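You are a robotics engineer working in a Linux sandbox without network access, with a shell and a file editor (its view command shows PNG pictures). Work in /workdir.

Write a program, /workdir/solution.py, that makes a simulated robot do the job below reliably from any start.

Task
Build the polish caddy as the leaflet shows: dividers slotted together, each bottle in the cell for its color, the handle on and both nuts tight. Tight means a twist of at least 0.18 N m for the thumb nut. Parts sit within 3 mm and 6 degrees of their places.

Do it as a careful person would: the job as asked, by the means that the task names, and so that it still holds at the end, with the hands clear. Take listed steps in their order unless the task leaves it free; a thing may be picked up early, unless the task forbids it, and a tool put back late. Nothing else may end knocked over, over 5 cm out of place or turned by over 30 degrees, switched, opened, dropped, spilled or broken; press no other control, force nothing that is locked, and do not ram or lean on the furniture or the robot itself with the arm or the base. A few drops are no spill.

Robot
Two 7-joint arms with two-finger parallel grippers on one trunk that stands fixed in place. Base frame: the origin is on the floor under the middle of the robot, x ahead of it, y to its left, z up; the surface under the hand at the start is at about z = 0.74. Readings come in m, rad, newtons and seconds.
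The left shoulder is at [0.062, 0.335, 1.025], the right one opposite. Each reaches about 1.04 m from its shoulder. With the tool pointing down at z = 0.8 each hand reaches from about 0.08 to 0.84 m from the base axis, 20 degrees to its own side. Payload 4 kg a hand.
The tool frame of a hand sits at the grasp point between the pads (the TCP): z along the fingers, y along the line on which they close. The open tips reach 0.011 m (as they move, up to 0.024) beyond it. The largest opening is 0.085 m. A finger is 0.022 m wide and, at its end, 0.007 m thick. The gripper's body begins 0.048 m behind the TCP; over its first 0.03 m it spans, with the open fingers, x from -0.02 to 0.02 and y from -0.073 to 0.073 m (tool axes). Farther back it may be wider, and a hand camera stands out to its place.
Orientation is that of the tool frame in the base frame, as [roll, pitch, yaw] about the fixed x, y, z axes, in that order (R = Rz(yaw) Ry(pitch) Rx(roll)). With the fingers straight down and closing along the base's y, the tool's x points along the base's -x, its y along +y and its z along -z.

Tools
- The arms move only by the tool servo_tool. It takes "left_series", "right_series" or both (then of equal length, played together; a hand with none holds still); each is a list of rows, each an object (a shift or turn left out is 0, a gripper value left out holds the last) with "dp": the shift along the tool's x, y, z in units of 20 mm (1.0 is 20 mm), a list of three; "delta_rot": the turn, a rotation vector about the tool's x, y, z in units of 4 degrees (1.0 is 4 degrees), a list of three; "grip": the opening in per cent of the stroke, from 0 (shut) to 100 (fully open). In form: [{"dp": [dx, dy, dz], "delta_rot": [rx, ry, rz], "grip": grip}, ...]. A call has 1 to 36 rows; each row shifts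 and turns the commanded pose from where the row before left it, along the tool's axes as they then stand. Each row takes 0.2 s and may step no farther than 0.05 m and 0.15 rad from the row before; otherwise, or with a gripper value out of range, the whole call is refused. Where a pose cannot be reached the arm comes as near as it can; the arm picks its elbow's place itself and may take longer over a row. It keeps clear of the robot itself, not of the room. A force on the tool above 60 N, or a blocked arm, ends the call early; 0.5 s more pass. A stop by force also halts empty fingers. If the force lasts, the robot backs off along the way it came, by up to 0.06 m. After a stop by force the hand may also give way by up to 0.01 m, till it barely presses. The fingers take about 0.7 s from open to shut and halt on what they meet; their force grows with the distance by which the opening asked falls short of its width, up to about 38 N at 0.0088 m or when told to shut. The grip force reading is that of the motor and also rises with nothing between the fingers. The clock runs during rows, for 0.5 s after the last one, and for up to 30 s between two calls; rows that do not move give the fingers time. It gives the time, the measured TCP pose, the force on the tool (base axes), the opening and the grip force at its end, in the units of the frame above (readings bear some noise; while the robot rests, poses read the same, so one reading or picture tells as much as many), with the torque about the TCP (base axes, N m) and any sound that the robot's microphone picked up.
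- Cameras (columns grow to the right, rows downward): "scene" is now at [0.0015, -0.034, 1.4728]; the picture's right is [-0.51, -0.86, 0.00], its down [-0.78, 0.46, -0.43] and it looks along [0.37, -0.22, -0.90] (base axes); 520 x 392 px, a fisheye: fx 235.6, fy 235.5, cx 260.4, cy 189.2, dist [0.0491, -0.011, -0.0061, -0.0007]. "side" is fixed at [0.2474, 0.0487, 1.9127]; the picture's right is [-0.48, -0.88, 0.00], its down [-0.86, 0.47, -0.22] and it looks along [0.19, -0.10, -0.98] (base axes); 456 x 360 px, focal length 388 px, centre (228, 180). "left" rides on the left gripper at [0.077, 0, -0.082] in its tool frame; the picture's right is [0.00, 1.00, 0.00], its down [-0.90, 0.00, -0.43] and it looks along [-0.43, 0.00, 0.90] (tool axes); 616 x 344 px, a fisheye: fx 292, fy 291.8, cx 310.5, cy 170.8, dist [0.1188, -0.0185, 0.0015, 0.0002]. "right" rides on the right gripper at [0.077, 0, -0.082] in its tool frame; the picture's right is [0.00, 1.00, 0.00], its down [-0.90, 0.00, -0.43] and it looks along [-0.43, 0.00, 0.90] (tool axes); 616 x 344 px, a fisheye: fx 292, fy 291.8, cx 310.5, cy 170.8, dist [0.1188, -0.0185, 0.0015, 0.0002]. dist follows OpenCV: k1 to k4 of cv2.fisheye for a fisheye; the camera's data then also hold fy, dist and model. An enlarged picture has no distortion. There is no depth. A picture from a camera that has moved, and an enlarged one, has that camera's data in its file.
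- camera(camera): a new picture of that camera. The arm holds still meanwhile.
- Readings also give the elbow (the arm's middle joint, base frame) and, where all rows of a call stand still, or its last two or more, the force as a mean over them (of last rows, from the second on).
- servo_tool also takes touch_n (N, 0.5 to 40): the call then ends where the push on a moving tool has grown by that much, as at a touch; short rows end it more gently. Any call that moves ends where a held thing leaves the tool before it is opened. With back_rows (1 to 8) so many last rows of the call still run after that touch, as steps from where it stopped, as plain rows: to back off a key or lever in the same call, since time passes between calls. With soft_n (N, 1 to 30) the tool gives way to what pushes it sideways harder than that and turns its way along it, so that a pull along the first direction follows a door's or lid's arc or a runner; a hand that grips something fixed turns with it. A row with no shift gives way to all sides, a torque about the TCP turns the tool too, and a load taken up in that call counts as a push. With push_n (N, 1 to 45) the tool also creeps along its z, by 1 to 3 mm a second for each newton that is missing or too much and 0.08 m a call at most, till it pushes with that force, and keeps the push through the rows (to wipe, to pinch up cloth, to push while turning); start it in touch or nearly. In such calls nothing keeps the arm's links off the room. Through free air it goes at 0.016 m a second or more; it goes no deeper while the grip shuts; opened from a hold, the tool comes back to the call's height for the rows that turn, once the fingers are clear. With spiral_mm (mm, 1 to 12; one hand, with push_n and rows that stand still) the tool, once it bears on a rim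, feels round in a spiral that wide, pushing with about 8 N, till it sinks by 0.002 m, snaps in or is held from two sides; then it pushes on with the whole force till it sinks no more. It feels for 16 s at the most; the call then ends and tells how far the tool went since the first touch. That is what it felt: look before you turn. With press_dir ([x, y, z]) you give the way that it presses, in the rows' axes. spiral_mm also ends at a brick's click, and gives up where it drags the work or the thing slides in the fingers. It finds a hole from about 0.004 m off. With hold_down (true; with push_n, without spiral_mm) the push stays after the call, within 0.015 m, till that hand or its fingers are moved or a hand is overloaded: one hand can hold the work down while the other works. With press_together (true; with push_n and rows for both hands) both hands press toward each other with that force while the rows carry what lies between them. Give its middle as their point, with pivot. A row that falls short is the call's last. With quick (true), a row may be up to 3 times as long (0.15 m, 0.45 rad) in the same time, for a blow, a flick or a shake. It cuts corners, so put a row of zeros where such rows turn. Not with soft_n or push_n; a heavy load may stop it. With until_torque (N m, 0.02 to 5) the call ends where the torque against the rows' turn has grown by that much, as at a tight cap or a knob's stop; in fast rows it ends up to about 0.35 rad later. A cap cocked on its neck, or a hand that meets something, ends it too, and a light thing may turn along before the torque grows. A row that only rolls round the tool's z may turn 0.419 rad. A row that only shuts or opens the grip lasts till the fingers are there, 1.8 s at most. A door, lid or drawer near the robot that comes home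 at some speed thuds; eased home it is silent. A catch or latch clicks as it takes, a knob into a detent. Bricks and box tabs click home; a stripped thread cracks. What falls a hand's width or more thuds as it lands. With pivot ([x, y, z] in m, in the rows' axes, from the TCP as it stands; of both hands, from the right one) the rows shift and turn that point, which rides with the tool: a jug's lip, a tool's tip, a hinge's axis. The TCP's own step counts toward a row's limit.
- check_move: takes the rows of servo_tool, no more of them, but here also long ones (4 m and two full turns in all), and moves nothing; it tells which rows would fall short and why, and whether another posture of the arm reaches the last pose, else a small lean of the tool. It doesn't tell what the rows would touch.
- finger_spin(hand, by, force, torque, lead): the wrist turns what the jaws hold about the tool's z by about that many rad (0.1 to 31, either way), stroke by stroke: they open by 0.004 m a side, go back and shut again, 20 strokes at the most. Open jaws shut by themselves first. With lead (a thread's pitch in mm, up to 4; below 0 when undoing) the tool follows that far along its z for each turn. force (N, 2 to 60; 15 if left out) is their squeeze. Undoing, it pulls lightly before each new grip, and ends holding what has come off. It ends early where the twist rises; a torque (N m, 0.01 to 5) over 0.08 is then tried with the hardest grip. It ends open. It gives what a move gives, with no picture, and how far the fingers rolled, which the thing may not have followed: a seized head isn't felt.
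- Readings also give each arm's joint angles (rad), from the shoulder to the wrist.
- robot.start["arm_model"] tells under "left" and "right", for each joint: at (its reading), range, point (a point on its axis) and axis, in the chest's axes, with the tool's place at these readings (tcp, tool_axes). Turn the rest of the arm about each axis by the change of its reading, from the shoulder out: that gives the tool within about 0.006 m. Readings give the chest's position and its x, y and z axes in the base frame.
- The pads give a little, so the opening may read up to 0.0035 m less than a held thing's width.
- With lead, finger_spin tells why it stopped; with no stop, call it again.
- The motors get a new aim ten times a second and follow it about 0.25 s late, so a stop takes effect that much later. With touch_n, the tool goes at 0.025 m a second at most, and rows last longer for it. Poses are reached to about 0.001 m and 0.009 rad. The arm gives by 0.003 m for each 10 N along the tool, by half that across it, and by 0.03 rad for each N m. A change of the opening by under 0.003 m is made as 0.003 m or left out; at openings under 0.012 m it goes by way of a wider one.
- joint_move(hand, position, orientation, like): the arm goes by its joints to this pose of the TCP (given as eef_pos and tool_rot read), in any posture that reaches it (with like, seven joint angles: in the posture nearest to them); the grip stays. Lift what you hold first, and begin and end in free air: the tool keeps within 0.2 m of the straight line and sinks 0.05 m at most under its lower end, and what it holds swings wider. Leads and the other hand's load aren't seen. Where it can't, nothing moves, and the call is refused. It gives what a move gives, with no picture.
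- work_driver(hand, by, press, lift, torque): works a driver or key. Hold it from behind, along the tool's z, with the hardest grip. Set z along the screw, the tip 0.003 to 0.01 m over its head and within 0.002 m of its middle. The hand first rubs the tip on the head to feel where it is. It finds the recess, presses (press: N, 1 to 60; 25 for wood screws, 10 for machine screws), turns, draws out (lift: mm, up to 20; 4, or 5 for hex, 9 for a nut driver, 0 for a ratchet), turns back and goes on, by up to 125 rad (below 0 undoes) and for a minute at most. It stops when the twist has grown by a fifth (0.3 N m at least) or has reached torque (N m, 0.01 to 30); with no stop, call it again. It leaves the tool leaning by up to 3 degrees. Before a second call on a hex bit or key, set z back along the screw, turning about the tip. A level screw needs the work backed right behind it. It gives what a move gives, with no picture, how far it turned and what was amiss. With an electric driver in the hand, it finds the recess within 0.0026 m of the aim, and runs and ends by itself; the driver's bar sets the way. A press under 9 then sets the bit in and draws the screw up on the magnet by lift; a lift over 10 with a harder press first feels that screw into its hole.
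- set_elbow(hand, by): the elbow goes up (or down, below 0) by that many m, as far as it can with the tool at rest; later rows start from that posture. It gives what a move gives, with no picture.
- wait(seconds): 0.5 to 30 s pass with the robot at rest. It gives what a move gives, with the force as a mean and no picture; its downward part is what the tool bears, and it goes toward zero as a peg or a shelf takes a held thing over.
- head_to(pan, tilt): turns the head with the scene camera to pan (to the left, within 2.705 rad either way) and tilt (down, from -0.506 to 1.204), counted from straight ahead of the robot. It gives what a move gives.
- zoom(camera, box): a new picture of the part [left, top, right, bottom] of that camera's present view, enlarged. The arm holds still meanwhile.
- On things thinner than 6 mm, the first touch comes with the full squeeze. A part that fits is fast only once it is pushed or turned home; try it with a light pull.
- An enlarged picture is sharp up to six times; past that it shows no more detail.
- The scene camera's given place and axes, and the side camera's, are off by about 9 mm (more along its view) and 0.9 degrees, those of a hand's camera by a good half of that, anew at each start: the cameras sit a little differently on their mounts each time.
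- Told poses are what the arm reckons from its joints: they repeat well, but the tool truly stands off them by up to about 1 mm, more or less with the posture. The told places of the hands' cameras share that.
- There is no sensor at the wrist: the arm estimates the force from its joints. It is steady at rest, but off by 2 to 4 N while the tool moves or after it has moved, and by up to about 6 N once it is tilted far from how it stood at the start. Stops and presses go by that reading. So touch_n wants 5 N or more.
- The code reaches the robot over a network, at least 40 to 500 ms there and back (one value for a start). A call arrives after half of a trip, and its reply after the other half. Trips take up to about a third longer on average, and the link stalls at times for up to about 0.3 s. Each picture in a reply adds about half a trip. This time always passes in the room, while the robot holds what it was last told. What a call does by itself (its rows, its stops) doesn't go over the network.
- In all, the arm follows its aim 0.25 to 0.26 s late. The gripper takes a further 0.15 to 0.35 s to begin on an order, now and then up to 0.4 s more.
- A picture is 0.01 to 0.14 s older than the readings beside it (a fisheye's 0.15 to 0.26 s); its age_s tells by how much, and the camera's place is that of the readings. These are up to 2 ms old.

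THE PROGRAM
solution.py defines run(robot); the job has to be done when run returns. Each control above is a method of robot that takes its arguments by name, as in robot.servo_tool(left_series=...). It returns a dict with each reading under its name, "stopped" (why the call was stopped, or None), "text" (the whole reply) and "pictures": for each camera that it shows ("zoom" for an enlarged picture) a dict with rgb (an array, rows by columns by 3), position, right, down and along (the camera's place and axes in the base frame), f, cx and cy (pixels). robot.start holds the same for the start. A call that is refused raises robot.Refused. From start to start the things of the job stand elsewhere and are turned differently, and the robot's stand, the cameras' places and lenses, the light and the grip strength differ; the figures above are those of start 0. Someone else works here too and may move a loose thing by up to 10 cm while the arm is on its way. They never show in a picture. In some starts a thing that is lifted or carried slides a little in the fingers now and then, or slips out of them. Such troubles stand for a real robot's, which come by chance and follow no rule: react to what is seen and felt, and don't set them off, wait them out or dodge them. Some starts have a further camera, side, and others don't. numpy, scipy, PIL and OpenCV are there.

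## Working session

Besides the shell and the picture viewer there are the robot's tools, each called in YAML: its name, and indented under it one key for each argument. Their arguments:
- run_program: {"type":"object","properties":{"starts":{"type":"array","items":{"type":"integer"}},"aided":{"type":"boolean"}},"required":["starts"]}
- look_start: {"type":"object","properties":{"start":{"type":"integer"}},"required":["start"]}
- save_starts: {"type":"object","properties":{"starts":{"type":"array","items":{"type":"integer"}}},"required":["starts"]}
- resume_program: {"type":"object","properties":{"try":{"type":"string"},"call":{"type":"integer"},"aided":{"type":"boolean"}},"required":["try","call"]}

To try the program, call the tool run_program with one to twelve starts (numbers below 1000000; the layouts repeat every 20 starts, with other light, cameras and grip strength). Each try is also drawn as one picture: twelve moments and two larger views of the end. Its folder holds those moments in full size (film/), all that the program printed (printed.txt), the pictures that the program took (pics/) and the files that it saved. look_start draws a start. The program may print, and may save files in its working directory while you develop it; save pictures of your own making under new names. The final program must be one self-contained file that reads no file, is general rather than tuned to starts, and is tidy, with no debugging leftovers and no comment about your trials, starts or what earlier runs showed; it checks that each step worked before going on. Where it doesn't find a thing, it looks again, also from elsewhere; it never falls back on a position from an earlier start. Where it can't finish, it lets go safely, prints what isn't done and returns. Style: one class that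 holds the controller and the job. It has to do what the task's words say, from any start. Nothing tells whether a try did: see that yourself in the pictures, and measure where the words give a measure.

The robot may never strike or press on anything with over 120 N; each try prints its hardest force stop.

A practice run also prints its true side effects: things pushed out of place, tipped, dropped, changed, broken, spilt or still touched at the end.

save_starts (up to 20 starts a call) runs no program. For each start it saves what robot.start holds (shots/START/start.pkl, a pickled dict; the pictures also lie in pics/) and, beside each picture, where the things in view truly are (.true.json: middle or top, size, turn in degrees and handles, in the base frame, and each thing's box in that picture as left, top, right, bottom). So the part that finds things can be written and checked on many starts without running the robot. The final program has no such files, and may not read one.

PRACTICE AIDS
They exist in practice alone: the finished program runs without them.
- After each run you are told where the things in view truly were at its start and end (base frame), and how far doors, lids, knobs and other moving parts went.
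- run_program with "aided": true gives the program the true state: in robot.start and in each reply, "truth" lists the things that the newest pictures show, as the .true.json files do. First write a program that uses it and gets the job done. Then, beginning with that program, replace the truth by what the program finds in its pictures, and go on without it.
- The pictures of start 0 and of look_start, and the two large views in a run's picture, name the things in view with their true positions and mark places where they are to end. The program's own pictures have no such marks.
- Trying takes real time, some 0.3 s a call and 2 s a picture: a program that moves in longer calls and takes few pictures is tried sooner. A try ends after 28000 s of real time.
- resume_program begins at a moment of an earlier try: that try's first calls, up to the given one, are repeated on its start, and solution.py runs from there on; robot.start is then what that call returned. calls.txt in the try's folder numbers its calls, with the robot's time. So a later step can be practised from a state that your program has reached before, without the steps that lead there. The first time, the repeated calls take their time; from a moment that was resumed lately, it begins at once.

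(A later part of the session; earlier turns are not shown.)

run_program:
  starts: [0,1,2,4,5,6]
  aided: true

```text
start 0: the program ran to its end; ended at 2509 s after 1268 calls; force stops 0; side effects: none; picture: runs/027_start0/film.png
truly, at the start (base frame, m): caddy base middle [0.365, -0.08, 0.759], turned 89.0 degrees; long divider middle [0.612, 0.225, 0.767], turned -84.0 degrees; short divider middle [0.557, 0.278, 0.767], turned -84.0 degrees; short divider middle [0.568, 0.162, 0.767], turned -84.0 degrees; short divider middle [0.507, 0.273, 0.767], turned -84.0 degrees; short divider middle [0.518, 0.158, 0.767], turned -84.0 degrees; gel polish bottle middle [0.36, -0.448, 0.778], turned 141.0 degrees; gel polish bottle middle [0.575, -0.31, 0.778], turned 156.0 degrees; gel polish bottle middle [0.298, -0.569, 0.778], turned 84.0 degrees; gel polish bottle middle [0.393, -0.374, 0.778], turned 101.0 degrees; gel polish bottle middle [0.458, -0.414, 0.778], turned -82.0 degrees; gel polish bottle middle [0.46, -0.267, 0.778], turned -147.0 degrees; gel polish bottle middle [0.493, -0.327, 0.778], turned -20.0 degrees; gel polish bottle middle [0.532, -0.226, 0.778], turned 26.0 degrees; gel polish bottle middle [0.464, -0.12, 0.778], turned 131.0 degrees; gel polish bottle middle [0.76, -0.178, 0.778], turned -148.0 degrees
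truly, at the end (base frame, m): caddy base middle [0.365, -0.08, 0.759], turned 89.0 degrees; long divider middle [0.364, -0.08, 0.773], turned -91.0 degrees; short divider middle [0.584, 0.28, 0.755], turned -85.0 degrees; short divider middle [0.364, -0.141, 0.773], turned 179.0 degrees; short divider middle [0.507, 0.273, 0.767], turned -84.0 degrees; short divider middle [0.518, 0.158, 0.767], turned -84.0 degrees; gel polish bottle middle [0.36, -0.448, 0.778], turned 141.0 degrees; gel polish bottle middle [0.575, -0.31, 0.778], turned 156.0 degrees; gel polish bottle middle [0.386, -0.08, 0.792], turned 117.0 degrees; gel polish bottle middle [0.393, -0.374, 0.778], turned 101.0 degrees; gel polish bottle middle [0.458, -0.414, 0.778], turned -82.0 degrees; gel polish bottle middle [0.46, -0.267, 0.778], turned -147.0 degrees; gel polish bottle middle [0.493, -0.327, 0.778], turned -20.0 degrees; gel polish bottle middle [0.532, -0.226, 0.778], turned 26.0 degrees; gel polish bottle middle [0.345, -0.04, 0.792], turned 146.0 degrees; gel polish bottle middle [0.76, -0.178, 0.778], turned -148.0 degrees

start 1: the program ran to its end; ended at 1813 s after 1220 calls; force stops 0; side effects: none; picture: runs/027_start1/film.png
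truly, at the start (base frame, m): caddy base middle [0.522, -0.004, 0.759], turned -87.0 degrees; long divider middle [0.568, 0.318, 0.767], turned -89.0 degrees; short divider middle [0.517, 0.376, 0.767], turned -89.0 degrees; short divider middle [0.519, 0.26, 0.767], turned -89.0 degrees; short divider middle [0.467, 0.375, 0.767], turned -89.0 degrees; short divider middle [0.469, 0.259, 0.767], turned -89.0 degrees; gel polish bottle middle [0.405, -0.244, 0.778], turned 73.0 degrees; gel polish bottle middle [0.367, -0.05, 0.778], turned -153.0 degrees; gel polish bottle middle [0.424, -0.177, 0.778], turned 131.0 degrees; gel polish bottle middle [0.695, -0.414, 0.778], turned 21.0 degrees; gel polish bottle middle [0.692, -0.143, 0.778], turned 77.0 degrees; gel polish bottle middle [0.55, -0.241, 0.778], turned -26.0 degrees; gel polish bottle middle [0.587, -0.391, 0.778], turned -70.0 degrees; gel polish bottle middle [0.627, -0.29, 0.778], turned 26.0 degrees; gel polish bottle middle [0.452, -0.346, 0.778], turned 67.0 degrees; gel polish bottle middle [0.368, 0.011, 0.778], turned -23.0 degrees
truly, at the end (base frame, m): caddy base middle [0.522, -0.004, 0.759], turned -87.0 degrees; long divider middle [0.523, -0.004, 0.773], turned -87.0 degrees; short divider middle [0.522, 0.016, 0.773], turned -177.0 degrees; short divider middle [0.52, 0.056, 0.773], turned 3.0 degrees; short divider middle [0.467, 0.375, 0.767], turned -90.0 degrees; short divider middle [0.468, 0.26, 0.767], turned -90.0 degrees; gel polish bottle middle [0.405, -0.244, 0.778], turned 73.0 degrees; gel polish bottle middle [0.367, -0.05, 0.778], turned -153.0 degrees; gel polish bottle middle [0.502, -0.006, 0.792], turned 4.0 degrees; gel polish bottle middle [0.695, -0.414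, 0.778], turned 21.0 degrees; gel polish bottle middle [0.692, -0.143, 0.778], turned 77.0 degrees; gel polish bottle middle [0.55, -0.241, 0.778], turned -26.0 degrees; gel polish bottle middle [0.539, 0.035, 0.792], turned 0.0 degrees; gel polish bottle middle [0.627, -0.29, 0.778], turned 26.0 degrees; gel polish bottle middle [0.452, -0.346, 0.778], turned 67.0 degrees; gel polish bottle middle [0.368, 0.011, 0.778], turned -23.0 degrees

start 2: the program ran to its end; ended at 2515 s after 1259 calls; force stops 0; side effects: none; picture: runs/027_start2/film.png
truly, at the start (base frame, m): caddy base middle [0.359, -0.133, 0.759], turned -97.0 degrees; long divider middle [0.46, 0.17, 0.767], turned -90.0 degrees; short divider middle [0.41, 0.228, 0.767], turned -90.0 degrees; short divider middle [0.41, 0.112, 0.767], turned -90.0 degrees; short divider middle [0.36, 0.228, 0.767], turned -90.0 degrees; short divider middle [0.36, 0.112, 0.767], turned -90.0 degrees; gel polish bottle middle [0.377, -0.456, 0.778], turned 22.0 degrees; gel polish bottle middle [0.478, -0.248, 0.778], turned -65.0 degrees; gel polish bottle middle [0.451, -0.52, 0.778], turned 174.0 degrees; gel polish bottle middle [0.297, -0.647, 0.778], turned 43.0 degrees; gel polish bottle middle [0.473, -0.314, 0.778], turned -45.0 degrees; gel polish bottle middle [0.278, -0.497, 0.778], turned -143.0 degrees; gel polish bottle middle [0.532, -0.417, 0.778], turned 118.0 degrees; gel polish bottle middle [0.277, -0.372, 0.778], turned -129.0 degrees; gel polish bottle middle [0.376, -0.582, 0.778], turned 97.0 degrees; gel polish bottle middle [0.464, -0.407, 0.778], turned -44.0 degrees
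truly, at the end (base frame, m): caddy base middle [0.359, -0.133, 0.759], turned -97.0 degrees; long divider middle [0.359, -0.133, 0.773], turned -97.0 degrees; short divider middle [0.362, -0.113, 0.773], turned -7.0 degrees; short divider middle [0.367, -0.074, 0.773], turned 173.0 degrees; short divider middle [0.36, 0.228, 0.767], turned -90.0 degrees; short divider middle [0.36, 0.112, 0.767], turned -90.0 degrees; gel polish bottle middle [0.348, -0.051, 0.792], turned 85.0 degrees; gel polish bottle middle [0.478, -0.248, 0.778], turned -65.0 degrees; gel polish bottle middle [0.451, -0.52, 0.778], turned 174.0 degrees; gel polish bottle middle [0.297, -0.647, 0.778], turned 43.0 degrees; gel polish bottle middle [0.473, -0.314, 0.778], turned -45.0 degrees; gel polish bottle middle [0.389, -0.057, 0.792], turned -80.0 degrees; gel polish bottle middle [0.532, -0.417, 0.778], turned 118.0 degrees; gel polish bottle middle [0.277, -0.372, 0.778], turned -129.0 degrees; gel polish bottle middle [0.376, -0.582, 0.778], turned 97.0 degrees; gel polish bottle middle [0.464, -0.407, 0.778], turned -44.0 degrees

start 4: the program ran to its end; ended at 1878 s after 1057 calls; force stops 0; side effects: pc nut1 on the floor; pc black broken; picture: runs/027_start4/film.png
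truly, at the start (base frame, m): caddy base middle [0.584, -0.019, 0.759], turned 94.0 degrees; long divider middle [0.604, 0.298, 0.767], turned -81.0 degrees; short divider middle [0.546, 0.348, 0.767], turned -81.0 degrees; short divider middle [0.563, 0.233, 0.767], turned -81.0 degrees; short divider middle [0.496, 0.34, 0.767], turned -81.0 degrees; short divider middle [0.514, 0.226, 0.767], turned -81.0 degrees; gel polish bottle middle [0.577, -0.535, 0.778], turned -70.0 degrees; gel polish bottle middle [0.695, -0.226, 0.778], turned 66.0 degrees; gel polish bottle middle [0.485, -0.412, 0.778], turned 79.0 degrees; gel polish bottle middle [0.462, -0.028, 0.778], turned -126.0 degrees; gel polish bottle middle [0.417, -0.366, 0.778], turned -117.0 degrees; gel polish bottle middle [0.636, -0.396, 0.778], turned -39.0 degrees; gel polish bottle middle [0.456, -0.088, 0.778], turned 69.0 degrees; gel polish bottle middle [0.492, -0.328, 0.778], turned -33.0 degrees; gel polish bottle middle [0.488, -0.259, 0.778], turned 172.0 degrees; gel polish bottle middle [0.389, -0.011, 0.778], turned 110.0 degrees
truly, at the end (base frame, m): caddy base middle [0.584, -0.019, 0.759], turned 94.0 degrees; long divider middle [0.583, -0.018, 0.773], turned -86.0 degrees; short divider middle [0.553, 0.351, 0.759], turned -72.0 degrees; short divider middle [0.588, -0.079, 0.773], turned -176.0 degrees; short divider middle [0.495, 0.34, 0.767], turned -82.0 degrees; short divider middle [0.512, 0.225, 0.767], turned -82.0 degrees; gel polish bottle middle [0.577, -0.535, 0.778], turned -70.0 degrees; gel polish bottle middle [0.695, -0.226, 0.778], turned 66.0 degrees; gel polish bottle middle [0.605, -0.018, 0.792], turned -100.0 degrees; gel polish bottle middle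 [0.462, -0.028, 0.778], turned -126.0 degrees; gel polish bottle middle [0.417, -0.366, 0.778], turned -117.0 degrees; gel polish bottle middle [0.636, -0.396, 0.778], turned -39.0 degrees; gel polish bottle middle [0.456, -0.088, 0.778], turned 69.0 degrees; gel polish bottle middle [0.492, -0.328, 0.778], turned -33.0 degrees; gel polish bottle middle [0.488, -0.259, 0.778], turned 172.0 degrees; gel polish bottle middle [-10.202, -17.445, -60.038], turned -33.0 degrees

start 5: the program ran to its end; ended at 4752 s after 2843 calls; force stops 0; side effects: none; picture: runs/027_start5/film.png
truly, at the start (base frame, m): caddy base middle [0.414, 0.01, 0.759], turned -91.0 degrees; long divider middle [0.51, 0.35, 0.767], turned -93.0 degrees; short divider middle [0.463, 0.41, 0.767], turned -93.0 degrees; short divider middle [0.458, 0.294, 0.767], turned -93.0 degrees; short divider middle [0.413, 0.413, 0.767], turned -93.0 degrees; short divider middle [0.408, 0.297, 0.767], turned -93.0 degrees; gel polish bottle middle [0.455, -0.384, 0.778], turned -53.0 degrees; gel polish bottle middle [0.338, -0.353, 0.778], turned -1.0 degrees; gel polish bottle middle [0.433, -0.228, 0.778], turned 178.0 degrees; gel polish bottle middle [0.267, -0.166, 0.778], turned -89.0 degrees; gel polish bottle middle [0.266, -0.426, 0.778], turned -61.0 degrees; gel polish bottle middle [0.409, -0.454, 0.778], turned -114.0 degrees; gel polish bottle middle [0.302, -0.49, 0.778], turned 125.0 degrees; gel polish bottle middle [0.356, -0.249, 0.778], turned -94.0 degrees; gel polish bottle middle [0.316, -0.095, 0.778], turned 107.0 degrees; gel polish bottle middle [0.578, -0.239, 0.778], turned -174.0 degrees
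truly, at the end (base frame, m): caddy base middle [0.298, 0.2, 0.759], turned -95.0 degrees; long divider middle [0.298, 0.2, 0.773], turned 85.0 degrees; short divider middle [0.447, 0.491, 0.755], turned -119.0 degrees; short divider middle [0.33, 0.416, 0.741], turned 61.0 degrees; short divider middle [0.431, 0.513, 0.767], turned -119.0 degrees; short divider middle [0.368, 0.409, 0.767], turned -119.0 degrees; gel polish bottle middle [0.455, -0.384, 0.778], turned -53.0 degrees; gel polish bottle middle [0.338, -0.353, 0.778], turned -1.0 degrees; gel polish bottle middle [0.415, -0.145, 0.778], turned 175.0 degrees; gel polish bottle middle [0.267, -0.166, 0.778], turned -89.0 degrees; gel polish bottle middle [0.266, -0.426, 0.778], turned -61.0 degrees; gel polish bottle middle [0.409, -0.454, 0.778], turned -114.0 degrees; gel polish bottle middle [0.32, 0.236, 0.792], turned -129.0 degrees; gel polish bottle middle [0.356, -0.249, 0.778], turned -94.0 degrees; gel polish bottle middle [0.316, -0.095, 0.778], turned 107.0 degrees; gel polish bottle middle [0.578, -0.239, 0.778], turned -174.0 degrees

start 6: the program ran to its end; ended at 2221 s after 1426 calls; force stops 0; side effects: pc cross1 on the floor; pc red on the floor; picture: runs/027_start6/film.png
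truly, at the start (base frame, m): caddy base middle [0.624, -0.059, 0.759], turned 88.0 degrees; long divider middle [0.704, 0.343, 0.767], turned -88.0 degrees; short divider middle [0.652, 0.399, 0.767], turned -88.0 degrees; short divider middle [0.657, 0.283, 0.767], turned -88.0 degrees; short divider middle [0.602, 0.397, 0.767], turned -88.0 degrees; short divider middle [0.607, 0.281, 0.767], turned -88.0 degrees; gel polish bottle middle [0.66, -0.323, 0.778], turned -35.0 degrees; gel polish bottle middle [0.758, -0.276, 0.778], turned -166.0 degrees; gel polish bottle middle [0.583, -0.43, 0.778], turned 152.0 degrees; gel polish bottle middle [0.532, -0.26, 0.778], turned -178.0 degrees; gel polish bottle middle [0.511, -0.005, 0.778], turned 111.0 degrees; gel polish bottle middle [0.76, -0.432, 0.778], turned -70.0 degrees; gel polish bottle middle [0.863, -0.099, 0.778], turned -149.0 degrees; gel polish bottle middle [0.468, -0.108, 0.778], turned -14.0 degrees; gel polish bottle middle [0.515, -0.476, 0.778], turned 84.0 degrees; gel polish bottle middle [0.449, -0.463, 0.778], turned -137.0 degrees
truly, at the end (base frame, m): caddy base middle [0.625, -0.059, 0.759], turned 88.0 degrees; long divider middle [0.625, -0.059, 0.773], turned -92.0 degrees; short divider middle [0.668, 0.394, 0.757], turned -84.0 degrees; short divider middle [0.447, -0.028, 0.001], turned 92.0 degrees; short divider middle [0.602, 0.397, 0.767], turned -88.0 degrees; short divider middle [0.605, 0.281, 0.767], turned -88.0 degrees; gel polish bottle middle [0.504, -0.533, 0.017], turned -156.0 degrees; gel polish bottle middle [0.758, -0.276, 0.778], turned -166.0 degrees; gel polish bottle middle [0.583, -0.43, 0.778], turned 152.0 degrees; gel polish bottle middle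 [0.532, -0.26, 0.778], turned -178.0 degrees; gel polish bottle middle [0.511, -0.005, 0.778], turned 111.0 degrees; gel polish bottle middle [0.76, -0.432, 0.778], turned -70.0 degrees; gel polish bottle middle [0.863, -0.099, 0.778], turned -149.0 degrees; gel polish bottle middle [0.603, -0.06, 0.792], turned 12.0 degrees; gel polish bottle middle [0.515, -0.476, 0.778], turned 84.0 degrees; gel polish bottle middle [0.449, -0.463, 0.778], turned -137.0 degrees
```

```bash
cd /workdir && ls && wc -l src/* && cat mk.sh && cat lg.sh && cat x6.py
```

```text
data
dd.py
dev.py
e1.py
e10.py
e2.py
e3.py
e4.py
e5.py
e6.py
e7.py
e8.py
e9.py
ev.py
geo.py
he0.npy
he0b.npy
lg.sh
lib0.py
log.txt
mk.sh
mos.py
off.py
old025.py
pics
pv.py
runs
shape.py
shots
solution.py
src
src_017
src_022
src_025
src_026
src_old1
start0
t1.py
t10.py
t11.py
t2.py
t3.py
t4.py
t5.py
t6.py
t7.py
t8.py
t9.py
u1.py
u10.py
u11.py
u12.py
u13.py
u14.py
u15.py
u16.py
u17.py
u18.py
u19.py
u2.py
u20.py
u21.py
u22.py
u23.py
u24.py
u25.py
u26.py
u27.py
u28.py
u29.py
u3.py
u30.py
u31.py
u4.py
u5.py
u6.py
u7.py
u8.py
u9.py
v
x1.py
x5.py
x6.py
x_nut.py
x_tq.py
x_tq2.py
  214 src/a_head.py
  145 src/b_parts.py
  185 src/c_move.py
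  172 src/d_fit.py
  152 src/e_find.py
   99 src/ee_fallen.py
  132 src/f_survey.py
   87 src/g_plan.py
  286 src/h_job.py
    4 src/z_run.py
 1476 total
#!/bin/bash
cd /workdir; export LC_ALL=C
if [ "$1" = final ]; then cat src/[a-z]*_*.py > solution.py; else cat src/[a-y]*_*.py dev.py $1 > solution.py; fi
python3 -m pyflakes solution.py 2>/dev/null; python3 -c "import solution"; wc -l solution.py
#!/bin/bash
# lg.sh RUN : condensed log
grep -v "  lower\|locate.*True" runs/$1/log.txt | sed -E 's/stopped in row ([0-9]+) \([a-z]+ hand\): the force on the tool changed.*/touch r\1/; s/ +/ /g; s/\[ /[/g' | cut -c1-${2:-190}

class Dropper(Dev):
    todo={}
    def pick(self,part,plan):
        if not super().pick(part,plan): return False
        if part.name not in self.todo: return True
        mode=self.todo.pop(part.name); hand=plan.hand; rng=self.rng; hold=np.linalg.inv(self.held[hand].hold); mid=corners(part.pieces).mean(0)
        f=lifted(part.pose,rng.uniform(0.0,0.03))
        if mode=='table':
            spots=self.free_spots(part); f=pose(np.array(spots[rng.integers(min(6,len(spots)))])+(0,0,0.04),part.pose[:3,:3])
        if mode=='base': f=pose((*rng.uniform(-0.02,0.02,2),0.06))@self.base.pose@part.goal@(plan.put.turn if plan.put.stop is None else pose())
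        self.travel(hand,lifted(f,0.02)@hold)
        if hand not in self.held: return False
        a=rng.uniform(0,2*np.pi); lean=np.array([np.cos(a),np.sin(a),0])*{'bottle':35,'nut':40,'divider':20,'handle':8}[part.kind]*DEG
        if part.kind=='divider': lean=part.pose[:3,0]*rng.choice([-1,1])*20*DEG
        self.move(hand,about(place(part.pose,mid),lean)@self.tool(hand))
        log('INJECT',part.name,mode,where(part.pose))
        self.grip(hand,self.state[hand+'_width']+0.02); self.move(hand,lifted(self.tool(hand),0.04)); self.grip(hand,0)
        return False
    def screw(self,part,plan): return True
    def build(self):
        self.survey(); self.rng=rng=np.random.default_rng(int(self.base.pose[0,3]*1e6)); P=self.parts
        b1,b2=P[5+rng.integers(5)],P[10+rng.integers(5)]
        self.todo={P[1].name:'table',P[2].name:rng.choice(['here','base']),b1.name:'here',b2.name:rng.choice(['here','base']),P[16].name:'here',P[17].name:'here'}
        if rng.random()<0.3: self.todo[P[0].name]=rng.choice(['here','table'])
        for part in (P[0],P[1],P[2],b1,b2,P[16],P[17]):
            try: self.install(part); log('DONE',part.name)
            except RuntimeError as e:
                log('GAVEUP',part.name,e); self.clear_away()
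                if part is P[0]: break
def run(robot):
    c=Dropper(robot); t0=time.time()
    try: c.build()
    except Exception: log(traceback.format_exc()); print(traceback.format_exc()[-400:])
    log('END',c.state['time_s'],c.calls,time.time()-t0)
```

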